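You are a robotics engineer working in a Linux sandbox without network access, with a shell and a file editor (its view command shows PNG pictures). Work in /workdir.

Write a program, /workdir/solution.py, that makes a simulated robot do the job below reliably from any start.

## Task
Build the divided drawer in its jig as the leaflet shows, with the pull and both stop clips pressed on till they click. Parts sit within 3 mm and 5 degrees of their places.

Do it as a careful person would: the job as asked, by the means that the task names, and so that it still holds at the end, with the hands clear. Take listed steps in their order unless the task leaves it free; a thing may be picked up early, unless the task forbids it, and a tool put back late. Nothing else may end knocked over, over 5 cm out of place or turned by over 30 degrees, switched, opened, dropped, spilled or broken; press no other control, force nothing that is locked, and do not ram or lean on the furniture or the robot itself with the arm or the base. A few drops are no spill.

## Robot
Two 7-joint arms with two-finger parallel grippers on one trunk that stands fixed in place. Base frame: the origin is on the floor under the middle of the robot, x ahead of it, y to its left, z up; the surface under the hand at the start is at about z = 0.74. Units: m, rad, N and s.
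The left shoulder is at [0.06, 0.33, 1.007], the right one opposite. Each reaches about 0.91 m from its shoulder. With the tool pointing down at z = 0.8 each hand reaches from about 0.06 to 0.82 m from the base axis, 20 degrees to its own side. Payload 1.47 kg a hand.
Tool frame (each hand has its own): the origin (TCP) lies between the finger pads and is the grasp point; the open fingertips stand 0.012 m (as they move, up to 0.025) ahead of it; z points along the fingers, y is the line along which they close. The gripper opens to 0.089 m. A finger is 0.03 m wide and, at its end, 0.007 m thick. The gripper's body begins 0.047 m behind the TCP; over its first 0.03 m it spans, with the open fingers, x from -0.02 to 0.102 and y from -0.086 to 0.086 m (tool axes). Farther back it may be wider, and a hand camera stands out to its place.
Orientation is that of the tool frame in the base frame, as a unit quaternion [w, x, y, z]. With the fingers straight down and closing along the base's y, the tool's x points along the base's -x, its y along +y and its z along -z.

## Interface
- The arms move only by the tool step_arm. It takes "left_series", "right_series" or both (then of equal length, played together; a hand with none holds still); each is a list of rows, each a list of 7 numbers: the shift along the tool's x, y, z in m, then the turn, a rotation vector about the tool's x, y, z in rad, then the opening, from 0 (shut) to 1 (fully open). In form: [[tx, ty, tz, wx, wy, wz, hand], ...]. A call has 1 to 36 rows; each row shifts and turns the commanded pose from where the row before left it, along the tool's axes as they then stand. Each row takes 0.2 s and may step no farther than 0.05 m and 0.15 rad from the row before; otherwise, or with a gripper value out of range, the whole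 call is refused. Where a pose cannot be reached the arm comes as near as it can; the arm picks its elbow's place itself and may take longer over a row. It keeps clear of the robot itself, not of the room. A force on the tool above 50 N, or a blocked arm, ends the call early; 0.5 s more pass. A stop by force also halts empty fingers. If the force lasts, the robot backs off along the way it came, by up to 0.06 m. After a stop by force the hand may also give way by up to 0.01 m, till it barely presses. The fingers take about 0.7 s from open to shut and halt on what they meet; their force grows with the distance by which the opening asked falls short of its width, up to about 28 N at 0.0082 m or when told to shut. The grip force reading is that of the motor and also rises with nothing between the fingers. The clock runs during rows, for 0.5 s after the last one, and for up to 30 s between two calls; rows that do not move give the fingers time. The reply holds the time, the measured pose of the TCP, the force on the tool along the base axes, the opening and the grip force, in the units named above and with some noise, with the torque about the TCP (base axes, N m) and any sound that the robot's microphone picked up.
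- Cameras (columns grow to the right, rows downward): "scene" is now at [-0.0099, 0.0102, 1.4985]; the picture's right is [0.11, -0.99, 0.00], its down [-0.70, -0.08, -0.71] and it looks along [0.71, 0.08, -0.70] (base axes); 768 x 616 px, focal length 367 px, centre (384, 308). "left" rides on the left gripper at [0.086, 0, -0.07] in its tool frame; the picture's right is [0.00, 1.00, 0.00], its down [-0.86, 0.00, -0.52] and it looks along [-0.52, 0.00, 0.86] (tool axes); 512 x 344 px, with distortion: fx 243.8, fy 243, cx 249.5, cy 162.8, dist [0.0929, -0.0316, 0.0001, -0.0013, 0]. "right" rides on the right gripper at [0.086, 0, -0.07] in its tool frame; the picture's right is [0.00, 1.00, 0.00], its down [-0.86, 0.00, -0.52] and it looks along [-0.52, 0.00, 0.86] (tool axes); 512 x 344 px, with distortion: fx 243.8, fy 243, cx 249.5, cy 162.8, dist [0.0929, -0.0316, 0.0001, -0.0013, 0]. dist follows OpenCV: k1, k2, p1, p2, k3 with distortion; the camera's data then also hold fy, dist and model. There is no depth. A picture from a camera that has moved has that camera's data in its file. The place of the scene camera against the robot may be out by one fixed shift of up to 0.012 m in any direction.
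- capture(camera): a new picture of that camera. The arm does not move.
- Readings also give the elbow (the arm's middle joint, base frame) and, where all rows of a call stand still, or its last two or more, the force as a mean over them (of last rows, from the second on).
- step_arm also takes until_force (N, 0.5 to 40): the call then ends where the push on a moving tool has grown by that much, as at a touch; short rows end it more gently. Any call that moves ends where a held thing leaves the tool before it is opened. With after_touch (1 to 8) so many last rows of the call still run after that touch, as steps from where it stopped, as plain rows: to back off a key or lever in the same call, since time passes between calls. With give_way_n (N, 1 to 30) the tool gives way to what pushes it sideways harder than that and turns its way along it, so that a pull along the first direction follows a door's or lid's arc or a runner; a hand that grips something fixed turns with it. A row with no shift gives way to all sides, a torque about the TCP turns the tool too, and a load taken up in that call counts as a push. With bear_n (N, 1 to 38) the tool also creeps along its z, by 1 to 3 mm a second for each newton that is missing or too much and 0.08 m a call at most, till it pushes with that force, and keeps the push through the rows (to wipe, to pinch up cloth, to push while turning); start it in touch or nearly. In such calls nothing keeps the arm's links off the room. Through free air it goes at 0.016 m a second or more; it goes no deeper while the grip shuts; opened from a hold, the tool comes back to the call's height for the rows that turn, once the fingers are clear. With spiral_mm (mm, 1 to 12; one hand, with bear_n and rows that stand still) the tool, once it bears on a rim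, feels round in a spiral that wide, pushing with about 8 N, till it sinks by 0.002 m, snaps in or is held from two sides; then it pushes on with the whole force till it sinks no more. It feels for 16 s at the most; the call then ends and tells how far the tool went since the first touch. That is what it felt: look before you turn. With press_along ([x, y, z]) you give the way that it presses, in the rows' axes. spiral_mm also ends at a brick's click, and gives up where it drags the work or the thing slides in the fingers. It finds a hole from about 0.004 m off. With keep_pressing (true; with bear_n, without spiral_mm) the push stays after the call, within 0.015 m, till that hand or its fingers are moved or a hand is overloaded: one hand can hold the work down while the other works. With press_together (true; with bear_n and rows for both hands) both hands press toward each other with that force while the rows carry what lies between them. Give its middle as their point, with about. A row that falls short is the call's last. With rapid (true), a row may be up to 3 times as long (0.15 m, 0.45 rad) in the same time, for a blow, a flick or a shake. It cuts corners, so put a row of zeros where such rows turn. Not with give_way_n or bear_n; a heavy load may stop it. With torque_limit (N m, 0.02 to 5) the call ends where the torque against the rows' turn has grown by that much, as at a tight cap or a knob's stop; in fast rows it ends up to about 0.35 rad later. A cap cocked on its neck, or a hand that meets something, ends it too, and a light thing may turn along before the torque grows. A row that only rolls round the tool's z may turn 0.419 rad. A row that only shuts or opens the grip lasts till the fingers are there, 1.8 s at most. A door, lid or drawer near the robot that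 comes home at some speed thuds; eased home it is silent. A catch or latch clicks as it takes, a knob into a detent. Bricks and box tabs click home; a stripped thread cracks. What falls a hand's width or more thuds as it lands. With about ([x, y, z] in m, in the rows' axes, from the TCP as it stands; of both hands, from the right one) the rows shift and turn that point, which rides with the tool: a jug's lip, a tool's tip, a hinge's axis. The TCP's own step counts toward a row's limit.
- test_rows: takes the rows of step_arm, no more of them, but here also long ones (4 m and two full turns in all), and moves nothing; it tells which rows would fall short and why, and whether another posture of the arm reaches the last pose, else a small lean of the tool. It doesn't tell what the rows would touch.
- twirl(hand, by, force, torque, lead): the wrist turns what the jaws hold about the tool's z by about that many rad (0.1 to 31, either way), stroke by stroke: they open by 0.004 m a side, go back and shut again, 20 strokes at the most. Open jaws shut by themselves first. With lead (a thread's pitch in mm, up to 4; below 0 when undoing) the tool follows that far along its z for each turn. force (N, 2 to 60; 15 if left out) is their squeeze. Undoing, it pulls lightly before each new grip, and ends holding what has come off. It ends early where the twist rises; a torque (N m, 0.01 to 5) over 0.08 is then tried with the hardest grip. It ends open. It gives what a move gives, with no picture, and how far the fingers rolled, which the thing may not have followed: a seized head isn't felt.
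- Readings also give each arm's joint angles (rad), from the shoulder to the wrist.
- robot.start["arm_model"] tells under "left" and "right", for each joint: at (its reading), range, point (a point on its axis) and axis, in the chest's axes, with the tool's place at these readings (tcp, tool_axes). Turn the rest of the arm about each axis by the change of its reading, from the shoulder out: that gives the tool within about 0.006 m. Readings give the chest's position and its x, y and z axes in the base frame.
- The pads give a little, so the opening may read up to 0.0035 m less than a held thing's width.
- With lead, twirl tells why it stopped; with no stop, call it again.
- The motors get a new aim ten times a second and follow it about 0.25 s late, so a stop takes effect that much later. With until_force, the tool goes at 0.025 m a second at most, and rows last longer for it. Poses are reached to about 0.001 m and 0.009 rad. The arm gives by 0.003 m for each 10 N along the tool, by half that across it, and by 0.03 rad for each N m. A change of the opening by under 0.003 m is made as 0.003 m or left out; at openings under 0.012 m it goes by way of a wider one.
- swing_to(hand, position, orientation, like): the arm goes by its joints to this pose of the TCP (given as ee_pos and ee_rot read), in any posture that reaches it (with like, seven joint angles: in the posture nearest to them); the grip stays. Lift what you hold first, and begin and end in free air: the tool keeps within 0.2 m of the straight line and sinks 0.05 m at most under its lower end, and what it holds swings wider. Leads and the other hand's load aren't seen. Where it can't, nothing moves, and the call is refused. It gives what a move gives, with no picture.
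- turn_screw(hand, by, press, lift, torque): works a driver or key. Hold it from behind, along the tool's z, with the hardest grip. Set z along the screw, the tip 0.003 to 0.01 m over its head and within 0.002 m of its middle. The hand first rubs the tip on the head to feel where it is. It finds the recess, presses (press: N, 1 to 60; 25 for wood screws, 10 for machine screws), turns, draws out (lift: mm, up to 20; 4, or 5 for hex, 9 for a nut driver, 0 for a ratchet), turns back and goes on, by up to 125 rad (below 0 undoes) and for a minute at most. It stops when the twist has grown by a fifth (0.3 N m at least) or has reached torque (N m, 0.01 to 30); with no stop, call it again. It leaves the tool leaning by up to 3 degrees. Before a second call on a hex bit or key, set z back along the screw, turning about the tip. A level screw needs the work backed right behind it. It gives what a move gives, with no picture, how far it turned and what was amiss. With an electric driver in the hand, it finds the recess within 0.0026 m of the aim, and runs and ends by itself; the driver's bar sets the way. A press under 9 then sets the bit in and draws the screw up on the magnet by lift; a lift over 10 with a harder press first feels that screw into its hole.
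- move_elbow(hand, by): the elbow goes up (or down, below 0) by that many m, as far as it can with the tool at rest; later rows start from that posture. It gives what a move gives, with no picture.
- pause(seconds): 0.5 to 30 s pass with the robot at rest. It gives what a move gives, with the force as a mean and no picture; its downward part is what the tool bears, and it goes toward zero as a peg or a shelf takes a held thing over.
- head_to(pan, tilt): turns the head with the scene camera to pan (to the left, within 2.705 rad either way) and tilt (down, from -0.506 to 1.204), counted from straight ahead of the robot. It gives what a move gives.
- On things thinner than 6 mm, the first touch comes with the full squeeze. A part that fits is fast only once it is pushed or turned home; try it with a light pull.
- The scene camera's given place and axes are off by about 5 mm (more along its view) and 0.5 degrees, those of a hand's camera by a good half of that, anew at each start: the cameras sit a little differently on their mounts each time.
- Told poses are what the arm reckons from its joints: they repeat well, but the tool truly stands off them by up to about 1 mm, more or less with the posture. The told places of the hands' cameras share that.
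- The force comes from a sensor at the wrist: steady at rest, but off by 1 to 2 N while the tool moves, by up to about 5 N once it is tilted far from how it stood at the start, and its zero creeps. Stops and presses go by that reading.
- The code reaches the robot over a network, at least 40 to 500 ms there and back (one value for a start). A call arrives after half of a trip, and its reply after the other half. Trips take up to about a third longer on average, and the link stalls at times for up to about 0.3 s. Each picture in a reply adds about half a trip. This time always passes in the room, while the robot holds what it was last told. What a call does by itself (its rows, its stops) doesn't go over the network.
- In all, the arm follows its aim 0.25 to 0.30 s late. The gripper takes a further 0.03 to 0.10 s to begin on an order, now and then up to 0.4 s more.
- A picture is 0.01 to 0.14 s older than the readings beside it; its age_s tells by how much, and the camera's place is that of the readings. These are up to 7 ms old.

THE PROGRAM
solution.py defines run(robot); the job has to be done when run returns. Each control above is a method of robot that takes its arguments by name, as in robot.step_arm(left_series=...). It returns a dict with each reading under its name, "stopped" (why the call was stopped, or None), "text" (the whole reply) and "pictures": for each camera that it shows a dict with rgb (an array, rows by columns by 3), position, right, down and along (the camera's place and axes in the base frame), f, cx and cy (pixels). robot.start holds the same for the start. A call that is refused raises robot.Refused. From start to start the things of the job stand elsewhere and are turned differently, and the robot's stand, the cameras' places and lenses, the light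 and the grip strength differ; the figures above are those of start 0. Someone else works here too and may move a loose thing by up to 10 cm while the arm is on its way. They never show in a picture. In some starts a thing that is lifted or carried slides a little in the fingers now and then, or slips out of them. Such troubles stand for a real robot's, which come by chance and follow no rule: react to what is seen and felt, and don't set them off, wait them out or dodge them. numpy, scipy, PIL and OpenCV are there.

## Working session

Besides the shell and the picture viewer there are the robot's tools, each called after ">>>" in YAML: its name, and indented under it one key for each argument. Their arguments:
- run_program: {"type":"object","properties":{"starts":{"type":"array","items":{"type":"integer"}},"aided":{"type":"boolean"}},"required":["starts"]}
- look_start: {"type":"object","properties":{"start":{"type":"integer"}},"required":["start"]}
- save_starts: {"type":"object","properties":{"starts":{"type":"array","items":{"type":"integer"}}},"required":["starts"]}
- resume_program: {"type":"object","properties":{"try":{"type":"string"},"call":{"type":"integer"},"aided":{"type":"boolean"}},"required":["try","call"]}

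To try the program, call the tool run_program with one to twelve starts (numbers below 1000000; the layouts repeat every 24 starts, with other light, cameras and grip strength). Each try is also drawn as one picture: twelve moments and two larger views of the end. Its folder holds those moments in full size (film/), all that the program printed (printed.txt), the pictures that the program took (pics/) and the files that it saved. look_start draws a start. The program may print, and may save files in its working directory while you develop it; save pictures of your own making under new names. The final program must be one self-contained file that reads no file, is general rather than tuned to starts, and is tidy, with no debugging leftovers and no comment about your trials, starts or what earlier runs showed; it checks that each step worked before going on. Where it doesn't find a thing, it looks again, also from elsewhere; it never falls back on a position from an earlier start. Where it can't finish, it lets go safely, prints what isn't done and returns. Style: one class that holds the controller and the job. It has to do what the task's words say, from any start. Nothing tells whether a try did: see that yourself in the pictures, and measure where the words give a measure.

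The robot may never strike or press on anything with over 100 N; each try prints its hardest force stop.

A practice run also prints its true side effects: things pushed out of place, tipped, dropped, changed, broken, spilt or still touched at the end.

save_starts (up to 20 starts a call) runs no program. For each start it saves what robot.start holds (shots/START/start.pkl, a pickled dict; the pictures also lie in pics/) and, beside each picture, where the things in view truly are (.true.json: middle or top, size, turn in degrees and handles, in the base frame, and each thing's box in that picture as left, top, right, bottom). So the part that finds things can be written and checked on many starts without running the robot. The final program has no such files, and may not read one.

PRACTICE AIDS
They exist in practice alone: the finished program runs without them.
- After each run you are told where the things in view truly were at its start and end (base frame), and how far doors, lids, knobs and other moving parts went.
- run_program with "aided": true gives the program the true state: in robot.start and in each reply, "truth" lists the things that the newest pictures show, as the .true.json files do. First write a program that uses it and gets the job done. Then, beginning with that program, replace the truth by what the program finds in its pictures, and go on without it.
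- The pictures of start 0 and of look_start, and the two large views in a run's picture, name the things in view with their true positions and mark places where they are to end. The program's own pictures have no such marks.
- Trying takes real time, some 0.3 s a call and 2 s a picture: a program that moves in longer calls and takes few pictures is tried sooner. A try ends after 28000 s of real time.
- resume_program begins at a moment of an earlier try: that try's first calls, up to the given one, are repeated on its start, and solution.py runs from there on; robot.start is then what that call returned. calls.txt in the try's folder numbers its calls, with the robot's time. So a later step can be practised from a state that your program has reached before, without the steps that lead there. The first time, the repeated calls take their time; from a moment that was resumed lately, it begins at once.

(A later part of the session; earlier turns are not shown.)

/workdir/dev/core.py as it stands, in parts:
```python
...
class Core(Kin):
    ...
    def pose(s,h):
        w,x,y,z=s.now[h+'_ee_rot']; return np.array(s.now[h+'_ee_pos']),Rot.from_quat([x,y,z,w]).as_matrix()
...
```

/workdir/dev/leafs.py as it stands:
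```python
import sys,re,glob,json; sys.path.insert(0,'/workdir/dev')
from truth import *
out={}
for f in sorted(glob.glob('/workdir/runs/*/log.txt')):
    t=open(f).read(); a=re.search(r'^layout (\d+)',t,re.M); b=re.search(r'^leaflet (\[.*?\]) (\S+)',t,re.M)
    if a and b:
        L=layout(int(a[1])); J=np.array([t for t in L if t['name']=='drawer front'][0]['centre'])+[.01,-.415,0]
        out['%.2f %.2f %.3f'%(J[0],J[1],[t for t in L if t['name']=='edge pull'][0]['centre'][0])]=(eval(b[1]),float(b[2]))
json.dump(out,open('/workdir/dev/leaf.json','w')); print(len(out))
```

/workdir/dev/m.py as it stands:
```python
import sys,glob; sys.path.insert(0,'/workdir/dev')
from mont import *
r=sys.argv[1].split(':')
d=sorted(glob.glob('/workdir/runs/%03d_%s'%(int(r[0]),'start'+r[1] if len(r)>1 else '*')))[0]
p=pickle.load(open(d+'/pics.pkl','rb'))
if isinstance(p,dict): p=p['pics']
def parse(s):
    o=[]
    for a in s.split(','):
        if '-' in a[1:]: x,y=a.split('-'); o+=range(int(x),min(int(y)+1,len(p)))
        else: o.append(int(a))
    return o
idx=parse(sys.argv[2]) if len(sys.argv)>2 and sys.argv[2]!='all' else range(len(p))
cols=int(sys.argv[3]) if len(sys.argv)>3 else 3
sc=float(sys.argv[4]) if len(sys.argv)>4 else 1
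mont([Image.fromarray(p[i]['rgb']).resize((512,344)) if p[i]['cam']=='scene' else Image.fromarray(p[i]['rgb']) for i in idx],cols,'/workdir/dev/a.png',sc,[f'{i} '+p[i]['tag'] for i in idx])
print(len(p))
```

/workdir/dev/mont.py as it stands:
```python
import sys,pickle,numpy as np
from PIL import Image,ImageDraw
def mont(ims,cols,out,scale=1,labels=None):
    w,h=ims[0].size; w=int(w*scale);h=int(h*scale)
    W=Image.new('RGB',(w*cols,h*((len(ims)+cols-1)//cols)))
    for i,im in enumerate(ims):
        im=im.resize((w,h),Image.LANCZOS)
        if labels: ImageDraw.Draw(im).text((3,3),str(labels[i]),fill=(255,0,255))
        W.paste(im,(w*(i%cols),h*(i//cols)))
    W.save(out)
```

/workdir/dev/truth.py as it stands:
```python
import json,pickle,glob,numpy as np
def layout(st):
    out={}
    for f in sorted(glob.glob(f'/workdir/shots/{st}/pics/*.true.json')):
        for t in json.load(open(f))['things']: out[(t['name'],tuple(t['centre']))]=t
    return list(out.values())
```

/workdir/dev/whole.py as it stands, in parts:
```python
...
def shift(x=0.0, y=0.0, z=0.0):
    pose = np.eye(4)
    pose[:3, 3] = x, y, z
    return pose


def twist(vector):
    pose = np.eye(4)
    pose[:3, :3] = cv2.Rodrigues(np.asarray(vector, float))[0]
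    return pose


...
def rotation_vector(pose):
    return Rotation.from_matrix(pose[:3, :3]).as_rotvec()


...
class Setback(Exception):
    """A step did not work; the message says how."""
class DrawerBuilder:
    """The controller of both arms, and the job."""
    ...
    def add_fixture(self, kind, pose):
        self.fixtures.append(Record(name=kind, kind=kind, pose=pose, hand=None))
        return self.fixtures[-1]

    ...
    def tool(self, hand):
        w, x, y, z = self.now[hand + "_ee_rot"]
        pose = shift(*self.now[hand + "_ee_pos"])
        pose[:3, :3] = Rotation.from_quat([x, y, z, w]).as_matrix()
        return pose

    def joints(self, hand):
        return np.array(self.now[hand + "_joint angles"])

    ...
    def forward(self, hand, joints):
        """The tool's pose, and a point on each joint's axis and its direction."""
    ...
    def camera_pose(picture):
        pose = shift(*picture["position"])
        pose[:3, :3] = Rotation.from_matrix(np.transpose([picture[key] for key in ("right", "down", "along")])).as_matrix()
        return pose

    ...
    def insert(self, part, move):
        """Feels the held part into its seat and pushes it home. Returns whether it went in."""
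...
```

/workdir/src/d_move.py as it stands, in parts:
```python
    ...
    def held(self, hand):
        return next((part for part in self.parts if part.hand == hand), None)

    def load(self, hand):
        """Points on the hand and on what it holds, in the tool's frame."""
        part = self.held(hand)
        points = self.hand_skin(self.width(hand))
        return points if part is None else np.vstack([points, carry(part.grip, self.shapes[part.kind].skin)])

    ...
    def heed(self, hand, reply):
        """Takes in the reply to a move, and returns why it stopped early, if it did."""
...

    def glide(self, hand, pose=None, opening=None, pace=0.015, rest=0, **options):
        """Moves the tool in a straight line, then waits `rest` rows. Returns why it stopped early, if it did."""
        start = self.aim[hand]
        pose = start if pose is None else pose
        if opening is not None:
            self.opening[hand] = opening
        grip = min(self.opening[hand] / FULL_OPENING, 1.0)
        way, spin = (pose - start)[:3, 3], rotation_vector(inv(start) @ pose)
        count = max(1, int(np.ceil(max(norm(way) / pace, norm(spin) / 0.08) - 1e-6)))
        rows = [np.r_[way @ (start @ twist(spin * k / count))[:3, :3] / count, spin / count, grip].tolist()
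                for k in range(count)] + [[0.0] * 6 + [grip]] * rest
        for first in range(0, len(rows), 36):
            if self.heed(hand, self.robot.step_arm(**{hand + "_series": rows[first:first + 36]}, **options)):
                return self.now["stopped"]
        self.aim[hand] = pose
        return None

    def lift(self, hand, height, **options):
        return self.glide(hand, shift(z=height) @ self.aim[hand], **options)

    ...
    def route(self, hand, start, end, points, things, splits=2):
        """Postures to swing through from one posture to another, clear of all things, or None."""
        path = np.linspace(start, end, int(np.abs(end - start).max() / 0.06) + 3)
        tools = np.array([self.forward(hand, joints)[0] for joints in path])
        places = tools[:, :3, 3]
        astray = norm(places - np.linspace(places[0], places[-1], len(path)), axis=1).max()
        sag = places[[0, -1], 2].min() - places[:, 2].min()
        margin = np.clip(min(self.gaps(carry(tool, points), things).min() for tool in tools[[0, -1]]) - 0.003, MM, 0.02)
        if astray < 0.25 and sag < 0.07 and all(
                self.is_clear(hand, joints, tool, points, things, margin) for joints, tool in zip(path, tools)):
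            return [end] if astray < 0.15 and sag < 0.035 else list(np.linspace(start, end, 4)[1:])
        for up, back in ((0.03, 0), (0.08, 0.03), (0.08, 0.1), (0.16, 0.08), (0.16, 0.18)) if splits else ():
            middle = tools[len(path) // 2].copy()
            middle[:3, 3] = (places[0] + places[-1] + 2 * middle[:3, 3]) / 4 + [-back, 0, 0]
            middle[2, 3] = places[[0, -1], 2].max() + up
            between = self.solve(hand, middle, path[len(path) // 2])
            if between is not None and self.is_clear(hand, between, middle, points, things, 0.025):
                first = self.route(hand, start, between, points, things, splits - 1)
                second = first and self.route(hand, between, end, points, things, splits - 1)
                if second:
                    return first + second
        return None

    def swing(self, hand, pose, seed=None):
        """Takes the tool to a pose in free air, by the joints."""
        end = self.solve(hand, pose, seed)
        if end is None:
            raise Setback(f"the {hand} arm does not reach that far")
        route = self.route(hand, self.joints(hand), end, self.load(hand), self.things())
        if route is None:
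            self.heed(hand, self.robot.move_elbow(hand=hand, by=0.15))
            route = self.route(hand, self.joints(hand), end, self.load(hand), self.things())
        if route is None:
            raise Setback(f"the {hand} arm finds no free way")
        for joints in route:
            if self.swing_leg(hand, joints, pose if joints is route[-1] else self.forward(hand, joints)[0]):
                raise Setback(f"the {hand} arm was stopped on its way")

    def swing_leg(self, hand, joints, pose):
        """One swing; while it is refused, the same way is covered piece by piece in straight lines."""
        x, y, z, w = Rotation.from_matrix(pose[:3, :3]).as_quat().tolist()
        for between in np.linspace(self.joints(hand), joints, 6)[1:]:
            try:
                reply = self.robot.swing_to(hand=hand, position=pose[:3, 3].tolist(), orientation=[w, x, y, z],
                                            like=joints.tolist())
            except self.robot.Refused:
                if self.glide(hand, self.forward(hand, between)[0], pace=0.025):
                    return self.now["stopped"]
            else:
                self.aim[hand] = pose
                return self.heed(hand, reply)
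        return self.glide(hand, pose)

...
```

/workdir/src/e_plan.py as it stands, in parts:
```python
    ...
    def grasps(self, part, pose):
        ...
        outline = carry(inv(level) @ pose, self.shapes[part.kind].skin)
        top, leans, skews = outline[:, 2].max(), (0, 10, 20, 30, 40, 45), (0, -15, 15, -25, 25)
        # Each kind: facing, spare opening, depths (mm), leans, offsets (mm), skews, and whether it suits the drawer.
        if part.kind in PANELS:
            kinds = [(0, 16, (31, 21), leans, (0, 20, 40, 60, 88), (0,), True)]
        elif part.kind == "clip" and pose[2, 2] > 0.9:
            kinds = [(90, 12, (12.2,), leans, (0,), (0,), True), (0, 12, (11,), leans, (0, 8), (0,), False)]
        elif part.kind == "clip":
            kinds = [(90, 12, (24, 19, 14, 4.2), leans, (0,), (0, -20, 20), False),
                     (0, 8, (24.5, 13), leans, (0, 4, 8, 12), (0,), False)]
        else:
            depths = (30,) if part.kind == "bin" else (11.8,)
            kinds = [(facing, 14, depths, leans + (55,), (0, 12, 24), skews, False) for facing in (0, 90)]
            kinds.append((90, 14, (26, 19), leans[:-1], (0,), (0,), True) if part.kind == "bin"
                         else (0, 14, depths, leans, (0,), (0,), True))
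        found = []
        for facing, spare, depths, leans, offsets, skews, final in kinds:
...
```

```bash
cd /workdir; python3 dev/leafs.py; for d in runs/016_*; do echo "== $d"; grep -E '^(SETBACK|FAIL|.*Error|.*REFUSED|   find)|stopped' $d/log.txt | cut -c1-230; grep 'held off' $d/log.txt | python3 -c "
import sys,re,numpy as np
for l in sys.stdin:
    v=np.array(re.search(r'\[(.*?)\]',l)[1].split(),float)
    if np.linalg.norm(v)>2.2: print('  slid',l.strip()[9:],end=';')
print()"; done
```

```text
11
== runs/016_start11
121 step_ r 3 t232 [ 784.7 -249.1  791.2] F [-0.3 -0.1  0.9] w0.0  stopped in row 3 (right hand): the held thing left the tool; the commanded pose is now the measured one
SETBACK early the grasp on the left clip failed
162 step_ l 5 t313 [700.  344.6 841.5] F [ 0.3  0.  -0.4] w0.0  stopped in row 5 (left hand): the held thing left the tool; the commanded pose is now the measured one
SETBACK front the front slipped out of the fingers
   find [{'name': 'drawer front', 'centre': [0.696, 0.345, 0.778], 'size': [0.3, 0.016, 0.068], 'yaw': 0.0, 'tilt': 0, 'foot_top_z': [0.744, 0.812]}]
SETBACK left clip no hand gets at the left clip
FAIL gave up left clip 'give up'
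  slid [-2.9  0.3  1.5] 90.0 1 exp 90.1;
== runs/016_start13
327 swing l 0 t565 [699.7 345.  881.2] F [ 0.2 -0.1 -0.2] w0.0  stopped (left hand): the held thing left the tool; the commanded pose is now the measured one
SETBACK near long divider the near long divider slipped out of the fingers
   find [{'name': 'long divider', 'centre': [0.701, 0.344, 0.765], 'size': [0.264, 0.008, 0.042], 'yaw': 0.0, 'tilt': 0, 'foot_top_z': [0.744, 0.786]}]
  slid [-1.4  0.5  6. ] -90.0 1 exp -89.7;  slid [ 2.4 -0.1 -1.9] -120.0 4 exp -120.1;  slid [ 0.4 -0.   3.3] -90.0 0 exp -90.2;
== runs/016_start19
FAIL few views loose blue bin 2
270 step_ l 5 t466 [693.6 249.  876.2] F [-0.7 -0.7  1.2] w0.0  stopped in row 4 (left hand): the held thing left the tool; the commanded pose is now the measured one
SETBACK far long divider the far long divider slipped out of the fingers
   find [{'name': 'long divider', 'centre': [0.7, 0.247, 0.765], 'size': [0.264, 0.008, 0.042], 'yaw': 0.0, 'tilt': 0, 'foot_top_z': [0.744, 0.786]}]
FAIL moved left clip [-10.  -7.   0.]
  slid [-1.2 -0.2  2.5] -90.0 16 exp 90.1;  slid [-0.   0.3  4.1] -90.0 0 exp -89.8;  slid [0.1 0.1 4.9] -180.0 0 exp 0.0;  slid [0.3 0.  2.4] 120.0 24 exp 120.0;
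== runs/016_start2
FAIL few views loose green bin 2
332 swing r 0 t605 [ 662.7 -285.7  902.4] F [-0.2  4.3 -1.8] w0.0  heard: thud stopped (right hand): the held thing left the tool; the commanded pose is now the measured one
SETBACK yellow bin the yellow bin slipped out of the fingers
   find [{'name': 'drawer bin', 'centre': [0.672, -0.367, 0.768], 'size': [0.076, 0.05, 0.044], 'yaw': 125.0, 'tilt': 91, 'foot_top_z': [0.74, 0.796]}]
FAIL gave up yellow bin 'lost'
353 swing r 0 t644 [ 828.3 -245.7  907. ] F [0.1 7.4 0.6] w0.0  heard: thud stopped (right hand): the held thing left the tool; the commanded pose is now the measured one
SETBACK blue bin the blue bin slipped out of the fingers
   find [{'name': 'drawer bin', 'centre': [0.672, -0.367, 0.768], 'size': [0.076, 0.05, 0.044], 'yaw': 125.0, 'tilt': 91, 'foot_top_z': [0.74, 0.796]}, {'name': 'drawer bin', 'centre': [0.864, -0.32, 0.764], 'size': [0.076, 0.05, 
FAIL gave up blue bin 'lost'
494 swing_to REFUSED it found no way there; nothing moved
  slid [-4.4  0.1  3.6] -90.0 3 exp 90.0;  slid [ 0.3  0.3 15.4] 0.0 0 exp -0.0;
== runs/016_start20

== runs/016_start21
SETBACK left clip the grasp on the left clip failed
525 swing_to REFUSED it found no way there; nothing moved

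== runs/016_start4
218 step_ r 5 t350 [ 605.3 -192.4  881.1] F [ 0.3 -0.1  0.1] w0.0  stopped in row 5 (right hand): the held thing left the tool; the commanded pose is now the measured one
SETBACK right short divider the right short divider slipped out of the fingers
   find [{'name': 'short divider', 'centre': [0.607, -0.192, 0.765], 'size': [0.192, 0.008, 0.042], 'yaw': 0.0, 'tilt': 0, 'foot_top_z': [0.744, 0.786]}]
305 step_ l 5 t492 [600.3 345.  814.8] F [ 0.  -0.1  0.2] w0.0  stopped in row 5 (left hand): the held thing left the tool; the commanded pose is now the measured one
SETBACK near long divider the near long divider slipped out of the fingers
   find [{'name': 'long divider', 'centre': [0.598, 0.345, 0.765], 'size': [0.264, 0.008, 0.042], 'yaw': 0.0, 'tilt': 0, 'foot_top_z': [0.744, 0.786]}]
SETBACK green bin the right arm finds no free way
FAIL gave up green bin 'give up'
    if part.fails>3 or part.hand or 'no hand' in str(why): raise KeyError('give up')
KeyError: 'give up'
  slid [-0.9  0.2  5.9] -90.0 0 exp 89.9;
== runs/016_start8
FAIL few views loose left clip 2
136 step_ l 5 t245 [696.4 445.  849.1] F [-0.1  0.2  0.2] w0.0  stopped in row 1 (left hand): the held thing left the tool; the commanded pose is now the measured one
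SETBACK back the back slipped out of the fingers
   find [{'name': 'drawer back', 'centre': [0.697, 0.445, 0.778], 'size': [0.3, 0.016, 0.068], 'yaw': 0.0, 'tilt': 0, 'foot_top_z': [0.744, 0.812]}]
  slid [-0.7 -0.1  2.7] 180.0 0 exp -0.1;  slid [0.3 0.8 5. ] 0.0 0 exp 0.1;
```

```bash
cd /workdir; grep -B9 -A3 '^332 ' runs/016_start2/log.txt | cut -c1-150;  grep -B3 '^353 ' runs/016_start2/log.txt | cut -c1-150; grep -B9 -A3 '^121 ' runs/016_start11/log.txt | cut -c1-150; grep -B12 -A3 '^SETBACK' runs/016_start21/log.txt | cut -c1-150; grep -B9 '^SETBACK green' runs/016_start4/log.txt | cut -c1-150; grep -B2 -A4 REFUSED runs/016_start{2,21}/log.txt -h| cut -c1-150
```

```text
324 step_ r 5 t591 [ 527.7 -430.1  820.5] F [ 0.3 -0.1 -0.5] w17.9 
325 pic 66 right at yellow bin
   truth ([0.528, -0.428, 0.762], -179.0, 0) expected [ 528. -428.  762.] -179
326 step_ r 3 t593 [ 527.8 -430.1  820.5] F [ 0.2 -0.1 -0.6] w17.9 
327 step_ r 9 t596 [ 528.2 -430.5  785.1] F [ 0.3  0.2 -0.5] w17.9 {'until_force': 6}
328 step_ r 2 t597 [ 528.3 -430.6  785.4] F [ 0.1  0.1 -0.6] w17.9 
329 step_ r 3 t599 [ 528.3 -430.6  785.3] F [ 0.1  0.1 -0.6] w4.0 
330 step_ r 5 t601 [ 528.  -430.8  820.6] F [ 0.2  0.1 -1.2] w4.0 
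331 step_ r 5 t603 [ 528.1 -430.8  891.4] F [ 0.1  0.1 -1.1] w4.0 
332 swing r 0 t605 [ 662.7 -285.7  902.4] F [-0.2  4.3 -1.8] w0.0  heard: thud stopped (right hand): the held thing left the tool; the commanded pose 
SETBACK yellow bin the yellow bin slipped out of the fingers
333 swing r 0 t608 [ 199.7 -550.5 1052. ] F [-0.2 -0.1 -0.9] w0.0 
334 pic 67 scene find yellow bin
350 step_ r 3 t638 [ 874.3 -428.1  794.4] F [ 0.   0.2 -0.8] w4.0 
351 step_ r 5 t640 [ 874.3 -428.2  828.2] F [ 0.1  0.  -1.5] w4.0 
352 step_ r 5 t642 [ 874.7 -428.   899.1] F [ 0.2 -0.1 -1.4] w4.0 
353 swing r 0 t644 [ 828.3 -245.7  907. ] F [0.1 7.4 0.6] w0.0  heard: thud stopped (right hand): the held thing left the tool; the commanded pose is 
MOVE left clip R20>20w24@-197,75
114 step_ r 1 t218 [ 529.8 -348.5  858.5] F [-0.2  0.1  0. ] w88.9 
115 swing r 0 t222 [ 784.8 -248.5  862.1] F [0.  0.1 0.1] w88.9 
116 step_ r 4 t224 [ 784.4 -248.9  826.3] F [-0.1  0.1  0.1] w36.3 
117 pic 31 right at left clip
   truth ([0.791, -0.249, 0.75], 89.0, 119) expected [ 791. -249.  750.] 89
118 step_ r 3 t226 [ 784.5 -248.8  826.6] F [-0.1 -0.1  0.2] w36.3 
119 step_ r 9 t229 [ 784.8 -249.1  791.3] F [-0.1 -0.1  0.1] w36.3 {'until_force': 6}
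120 step_ r 2 t230 [ 784.8 -248.9  791.5] F [-0.1 -0.   0.1] w36.3 
121 step_ r 3 t232 [ 784.7 -249.1  791.2] F [-0.3 -0.1  0.9] w0.0  stopped in row 3 (right hand): the held thing left the tool; the commanded pose is 
122 step_ r 2 t234 [ 784.6 -249.   791. ] F [-0.1 -0.   0.5] w35.9 
123 step_ r 3 t236 [ 784.8 -249.   826.8] F [ 0.  -0.1  0.1] w35.9 
SETBACK early the grasp on the left clip failed
419 step_ r 5 t856 [ 742.9 -210.   816.1] F [ 0.4 -0.2 -0.9] w34.7 
420 pic 81 right at left clip
   truth ([0.747, -0.201, 0.751], -105.0, 99) expected [ 747. -201.  751.] -105
421 step_ r 3 t858 [ 743.  -210.   816.3] F [ 0.4 -0.2 -0.8] w34.7 
422 step_ r 3 t860 [ 742.7 -211.1  816.4] F [ 0.3 -0.3 -1. ] w34.7 
423 step_ r 3 t861 [ 743.9 -211.3  816.3] F [ 0.3 -0.2 -0.9] w34.7 
424 step_ r 3 t863 [ 743.9 -211.3  816.3] F [ 0.3 -0.2 -0.9] w34.7 
425 step_ r 9 t866 [ 743.7 -211.3  781.1] F [ 0.5 -0.3 -1.1] w34.7 {'until_force': 6}
426 step_ r 2 t867 [ 743.6 -211.3  781.3] F [ 0.7 -0.2 -1. ] w34.7 
427 step_ r 3 t869 [ 743.7 -211.5  781.4] F [ 0.6 -0.4 -0.9] w13.7 
428 step_ r 2 t872 [ 743.6 -211.5  781.4] F [ 0.7 -0.3 -1. ] w35.3 
429 step_ r 3 t873 [ 743.1 -211.5  817. ] F [ 0.4 -0.3 -1. ] w35.3 
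SETBACK left clip the grasp on the left clip failed
MOVE left clip R20>20w27@-192,14
430 step_ r 4 t876 [ 743.6 -210.   816.3] F [ 0.4  0.1 -0.5] w35.3 
431 pic 82 right at left clip
   truth ([0.841, -0.129, 0.762], 37.0, 0) expected [ 841. -129.  762.] 37
347 step_ r 3 t560 [ 839.4 -130.8  816.4] F [0.2 0.1 0.7] w64.0 
348 step_ r 3 t562 [ 838.5 -130.8  816.6] F [0.3 0.2 0.6] w64.0 
349 step_ r 9 t564 [ 838.4 -130.4  781.8] F [0.3 0.1 0.6] w64.0 {'until_force': 6}
350 step_ r 2 t565 [ 838.3 -130.5  781.5] F [0.3 0.2 0.7] w64.0 
351 step_ r 3 t568 [ 838.3 -130.5  781.7] F [0.3 0.1 0.8] w49.7 
352 step_ r 5 t569 [ 838.7 -130.4  816.4] F [0.2 0.  0.3] w49.7 
353 step_ r 5 t571 [ 838.2 -129.8  886.1] F [0.3 0.4 0.1] w49.7 
354 move_ r 0 t572 [ 838.3 -129.8  886.4] F [0.3 0.2 0.4] w49.7 {'by': 0.15} right hand out of reach, approached as far as the arm can: row 1
SETBACK green bin the right arm finds no free way
492 step_ r 5 t898 [ 619.6 -502.3  804.6] F [-0.5 -0.5 -1.9] w24.1 
493 step_ r 5 t899 [ 618.9 -502.3  874.2] F [-0.7 -0.2 -1.8] w24.1 
494 swing_to REFUSED it found no way there; nothing moved
495 step_ r 8 t902 [ 627.3 -389.3  873.9] F [-0.5 -0.5 -1.6] w24.1 
496 swing r 0 t907 [459.7 -20.8 877.7] F [-0.8 -0.4 -1.8] w24.1 
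497 step_ r 2 t908 [460.1 -21.1 877.6] F [-0.6 -0.4 -1.7] w24.1 
498 pic 89 right held right clip
--
523 step_ r 5 t1062 [ 450.6 -425.3  804.4] F [-1.6  0.1 -0.6] w24.1 
524 step_ r 5 t1064 [ 451.2 -426.   874.3] F [-0.9  0.3 -1. ] w24.1 
525 swing_to REFUSED it found no way there; nothing moved
526 step_ r 3 t1067 [ 474.4 -408.5  862.4] F [-0.9  0.1 -0.8] w24.1 
527 swing r 0 t1069 [ 501.8 -316.8  908.2] F [-0.2  0.3 -0.3] w24.1 
528 swing r 0 t1072 [459.9 -21.8 877.7] F [ 0.4 -0.3 -0.9] w24.1 
529 step_ r 2 t1074 [460.1 -22.1 877.9] F [ 0.7 -0.5 -1. ] w24.1 
```

```bash
cd /workdir; python3 - <<'E'
def sub(f,a,b):
    s=open(f).read(); assert s.count(a)==1,(f,a,s.count(a)); open(f,'w').write(s.replace(a,b))
sub('src/e_plan.py','(90, 12, (24, 19, 14, 4.2), leans','(90, 12, (24, 19, 14), leans')
s=open('src/d_move.py').read()
a=s.index('    def glide('); b=s.index('    def lift(')
s=s[:a]+'''    def follow(self, hand, poses, pace, rest=0, **options):
        """Moves the tool in straight lines through poses, then waits `rest` rows. Returns why it stopped, if it did."""
        grip, rows = min(self.opening[hand] / FULL_OPENING, 1.0), []
        for start, end in zip([self.aim[hand]] + poses, poses):
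            way, spin = (end - start)[:3, 3], rotation_vector(inv(start) @ end)
            count = max(1, int(np.ceil(max(norm(way) / pace, norm(spin) / 0.1) - 1e-6)))
            rows += [np.r_[way @ (start @ twist(spin * k / count))[:3, :3] / count, spin / count, grip].tolist()
                     for k in range(count)]
        rows += [[0.0] * 6 + [grip]] * rest
        for first in range(0, len(rows), 36):
            if self.heed(hand, self.robot.step_arm(**{hand + "_series": rows[first:first + 36]}, **options)):
                return self.now["stopped"]
        self.aim[hand] = poses[-1]
        return None

    def glide(self, hand, pose=None, opening=None, pace=0.015, **options):
        if opening is not None:
            self.opening[hand] = opening
        return self.follow(hand, [self.aim[hand] if pose is None else pose], pace, **options)

'''+s[b:]
a=s.index('        for up, back in'); b=s.index('            between = self.solve')
s=s[:a]+'''        inward = (self.arms[hand].shoulder - places.mean(0)) * [1, 1, 0]
        for up, back, share in itertools.product((0.02, 0.08, 0.16), (0.03, 0.1), (0.5, 0, 1)) if splits else ():
            k = round(share * (len(path) - 1))
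            middle = shift(*inward / norm(inward) * back) @ tools[k]
            middle[2, 3] = places[[0, k, -1], 2].max() + up
'''+s[b:].replace('path[len(path) // 2])','path[k])')
s=s.replace('''        for joints in route:
            if self.swing_leg(hand, joints, pose if joints is route[-1] else self.forward(hand, joints)[0]):
                raise Setback(f"the {hand} arm was stopped on its way")
''','''        for joints in route:
            goal = pose if joints is route[-1] else self.forward(hand, joints)[0]
            if self.held(hand) and self.carry_leg(hand, joints, goal) or self.swing_leg(hand, joints, goal):
                raise Setback(f"the {hand} arm was stopped on its way")

    def carry_leg(self, hand, joints, pose):
        """Covers a swing's way in rows, which is gentler on a load."""
        path = np.linspace(self.joints(hand), joints, 40)
        tools = [self.forward(hand, between)[0] for between in path]
        steps = [max(norm((b - a)[:3, 3]) / 0.025, norm(rotation_vector(inv(a) @ b)) / 0.1) for a, b in zip(tools, tools[1:])]
        count = int(np.ceil(1.1 * sum(steps)))
        shares = np.interp(np.linspace(0, sum(steps), count + 1)[1:-1], np.cumsum([0] + steps), np.linspace(0, 1, 40))
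        return self.follow(hand, [self.forward(hand, path[0] + share * (joints - path[0]))[0] for share in shares] + [pose], 0.03)
''')
s=s.replace('''        x, y, z, w = Rotation.from_matrix(pose[:3, :3]).as_quat().tolist()
        for between''','''        if np.abs(self.joints(hand) - joints).max() < 0.4 and norm((self.tool(hand) - pose)[:3, 3]) < 0.004:
            return self.glide(hand, pose) if self.aim[hand] is not pose else None
        x, y, z, w = Rotation.from_matrix(pose[:3, :3]).as_quat().tolist()
        for between''')
open('src/d_move.py','w').write(s)
E
grep -h ' pic ' runs/016_start2/log.txt | awk '{printf "%s:%s %s %s %s|", $3,substr($4,1,1),$5,$6,$7}' | cut -c1-700; python3 dev/m.py 16:2 1-15,22-30 4 0.75
```

```text
0:s parked  |1:l felt  |2:l felt  |3:l w50  |4:l w20  |5:l rack  |6:l rack  |7:r felt  |8:r felt  |9:r w50  |10:r w20  |11:r rack  |12:r rack  |13:r loose green bin|14:r loose green bin|15:r loose yellow bin|16:r loose yellow bin|17:r loose yellow bin|18:r loose blue bin|19:r loose blue bin|20:r loose blue bin|21:r loose pull |22:r loose pull |23:r loose pull |24:r loose left clip|25:r loose left clip|26:r loose left clip|27:r loose right clip|28:r loose right clip|29:r loose right clip|30:l at back |31:l held back |32:l seat back |33:l done back |34:l at front |35:l held front |36:l seat front |37:l done front |38:r at left side|39:r held left side|40:r seat left side|41:r done left side|42
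99
```

View /workdir/dev/a.png

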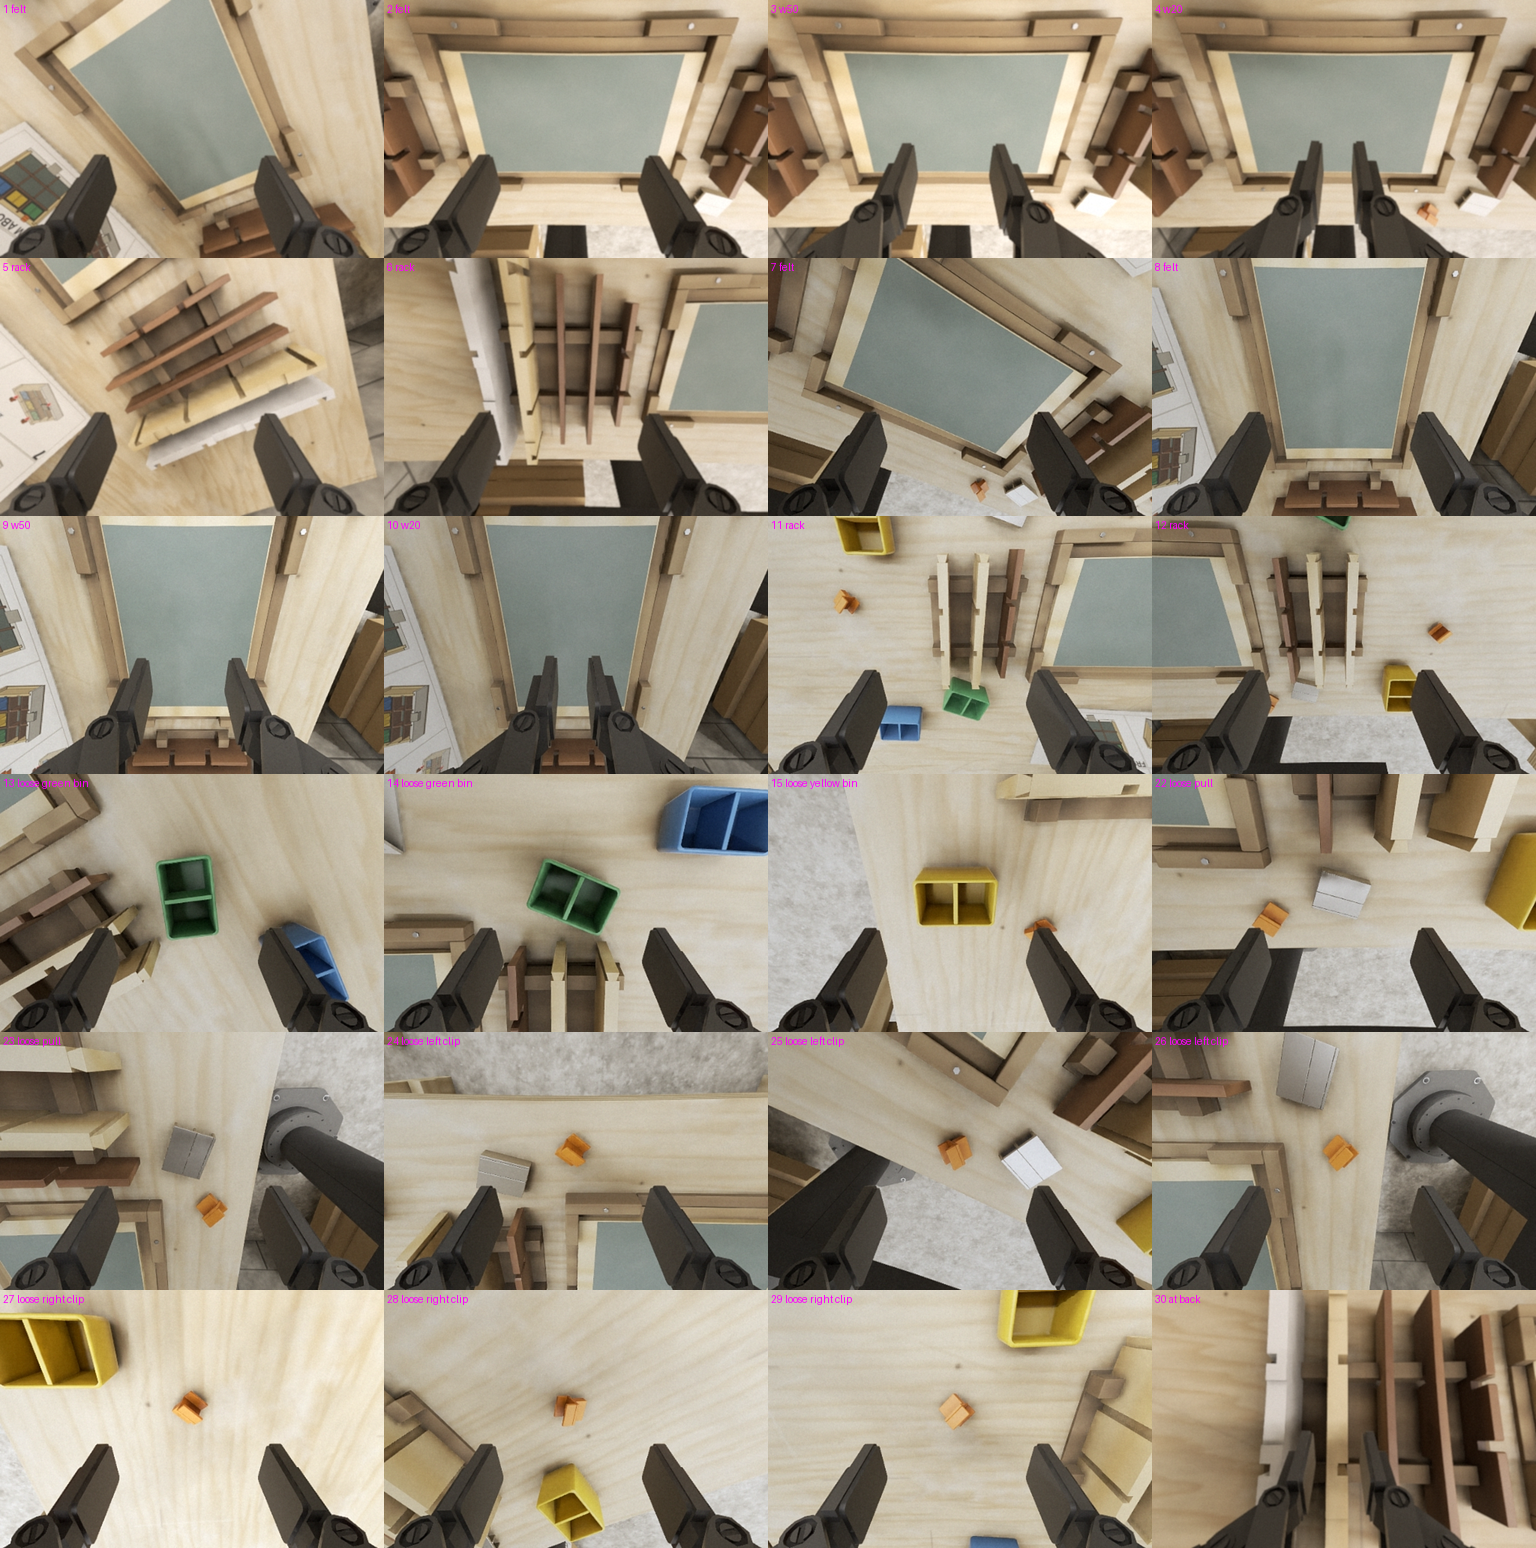

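```bash
cd /workdir; cat > dev/data.py <<'E'
import sys; sys.path.insert(0,'/workdir/dev')
from harness import *
import plan_test as PT
from PIL import Image
np.set_printoptions(precision=2,suppress=True,linewidth=200)
class FR: Refused=KeyError
def load(run):
    """run: '16:2' -> builder, pictures"""
    a,st=run.split(':'); d=pickle.load(open(glob.glob(f'/workdir/runs/{int(a):03d}_start{st}/pics.pkl')[0],'rb'))
    r=FR(); r.start=dict(d['start']); P=d['pics']
    r.start['pictures']=pickle.load(open('/workdir/shots/0/start.pkl','rb'))['pictures']
    b=DrawerBuilder(r)
    for h in HANDS:
        p=next((p for p in P if p['cam']==h),None)
        if p: b.now=p['now']; b.cameras[h]=inv(b.tool(h))@b.camera_pose(p)
    return b,P
def world(b,p):
    """puts the builder into the state it had at a picture"""
    b.now=p['now']; b.fixtures=[]
    for n,k,T,h,g in p['world']:
        q=next((q for q in b.parts if q.name==n),None)
        if q: q.pose,q.hand,q.grip=T,h,g
        else:
            f=b.add_fixture(k,T)
            if k=='jig': b.jig=f
def save(ims,cols,f='/workdir/dev/a.png'):
    h=max(i.shape[0] for i in ims); w=max(i.shape[1] for i in ims); rows=-(-len(ims)//cols)
    o=np.zeros((rows*h,cols*w,3),np.uint8)
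    for k,i in enumerate(ims):
        i=np.clip(i,0,255).astype(np.uint8); i=i if i.ndim==3 else np.dstack([i]*3)
        o[k//cols*h:k//cols*h+i.shape[0],k%cols*w:k%cols*w+i.shape[1]]=i
    Image.fromarray(o).save(f)
R16=['16:%d'%k for k in (2,4,8,11,13,19,20,21)]; R15=['15:9','15:18','15:3']
E
cat > dev/t.py <<'E'
from data import *
b,P=load('16:2')
ims=[]
for i,x0 in((8,30),(9,100),(10,130)):
    im=P[i]['rgb'][175:344,x0:x0+128].astype(float)
    ims.append(cv2.resize(255*(im/255)**.6,None,fx=4,fy=4,interpolation=cv2.INTER_CUBIC))
save(ims,3)
for r in R16:
    b,P=load(r); print(r,[(round(p['f'],1),round(p['fy'],1),round(p['cx'],1),round(p['cy'],1),p['dist'][:2]) for p in (P[1],P[8])],b.cameras['left'][:3,3]*1e3,P[0]['f'],P[0].get('dist'))
E
cd dev; python3 t.py
```

```text
16:2 [(243.8, 243.0, 249.5, 162.8, array([ 0.09, -0.03])), (243.8, 243.0, 249.5, 162.8, array([ 0.09, -0.03]))] [ 85.16  -0.12 -70.72] 364.5 None
16:4 [(243.8, 243.0, 249.5, 162.8, array([ 0.09, -0.03])), (243.8, 243.0, 249.5, 162.8, array([ 0.09, -0.03]))] [ 86.32   0.8  -69.78] 393.1 None
16:8 [(243.8, 243.0, 249.5, 162.8, array([ 0.09, -0.03])), (243.8, 243.0, 249.5, 162.8, array([ 0.09, -0.03]))] [ 86.31  -0.68 -69.52] 361.7 None
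16:11 [(243.8, 243.0, 249.5, 162.8, array([ 0.09, -0.03])), (243.8, 243.0, 249.5, 162.8, array([ 0.09, -0.03]))] [ 86.16  -0.84 -69.38] 368.0 None
16:13 [(243.8, 243.0, 249.5, 162.8, array([ 0.09, -0.03])), (243.8, 243.0, 249.5, 162.8, array([ 0.09, -0.03]))] [ 84.93  -0.02 -69.77] 390.1 None
16:19 [(243.8, 243.0, 249.5, 162.8, array([ 0.09, -0.03])), (243.8, 243.0, 249.5, 162.8, array([ 0.09, -0.03]))] [ 86.58  -0.68 -69.07] 350.6 None
16:20 [(243.8, 243.0, 249.5, 162.8, array([ 0.09, -0.03])), (243.8, 243.0, 249.5, 162.8, array([ 0.09, -0.03]))] [ 85.78  -0.47 -69.27] 362.9 None
16:21 [(243.8, 243.0, 249.5, 162.8, array([ 0.09, -0.03])), (243.8, 243.0, 249.5, 162.8, array([ 0.09, -0.03]))] [ 85.32   0.67 -69.29] 392.7 None
```

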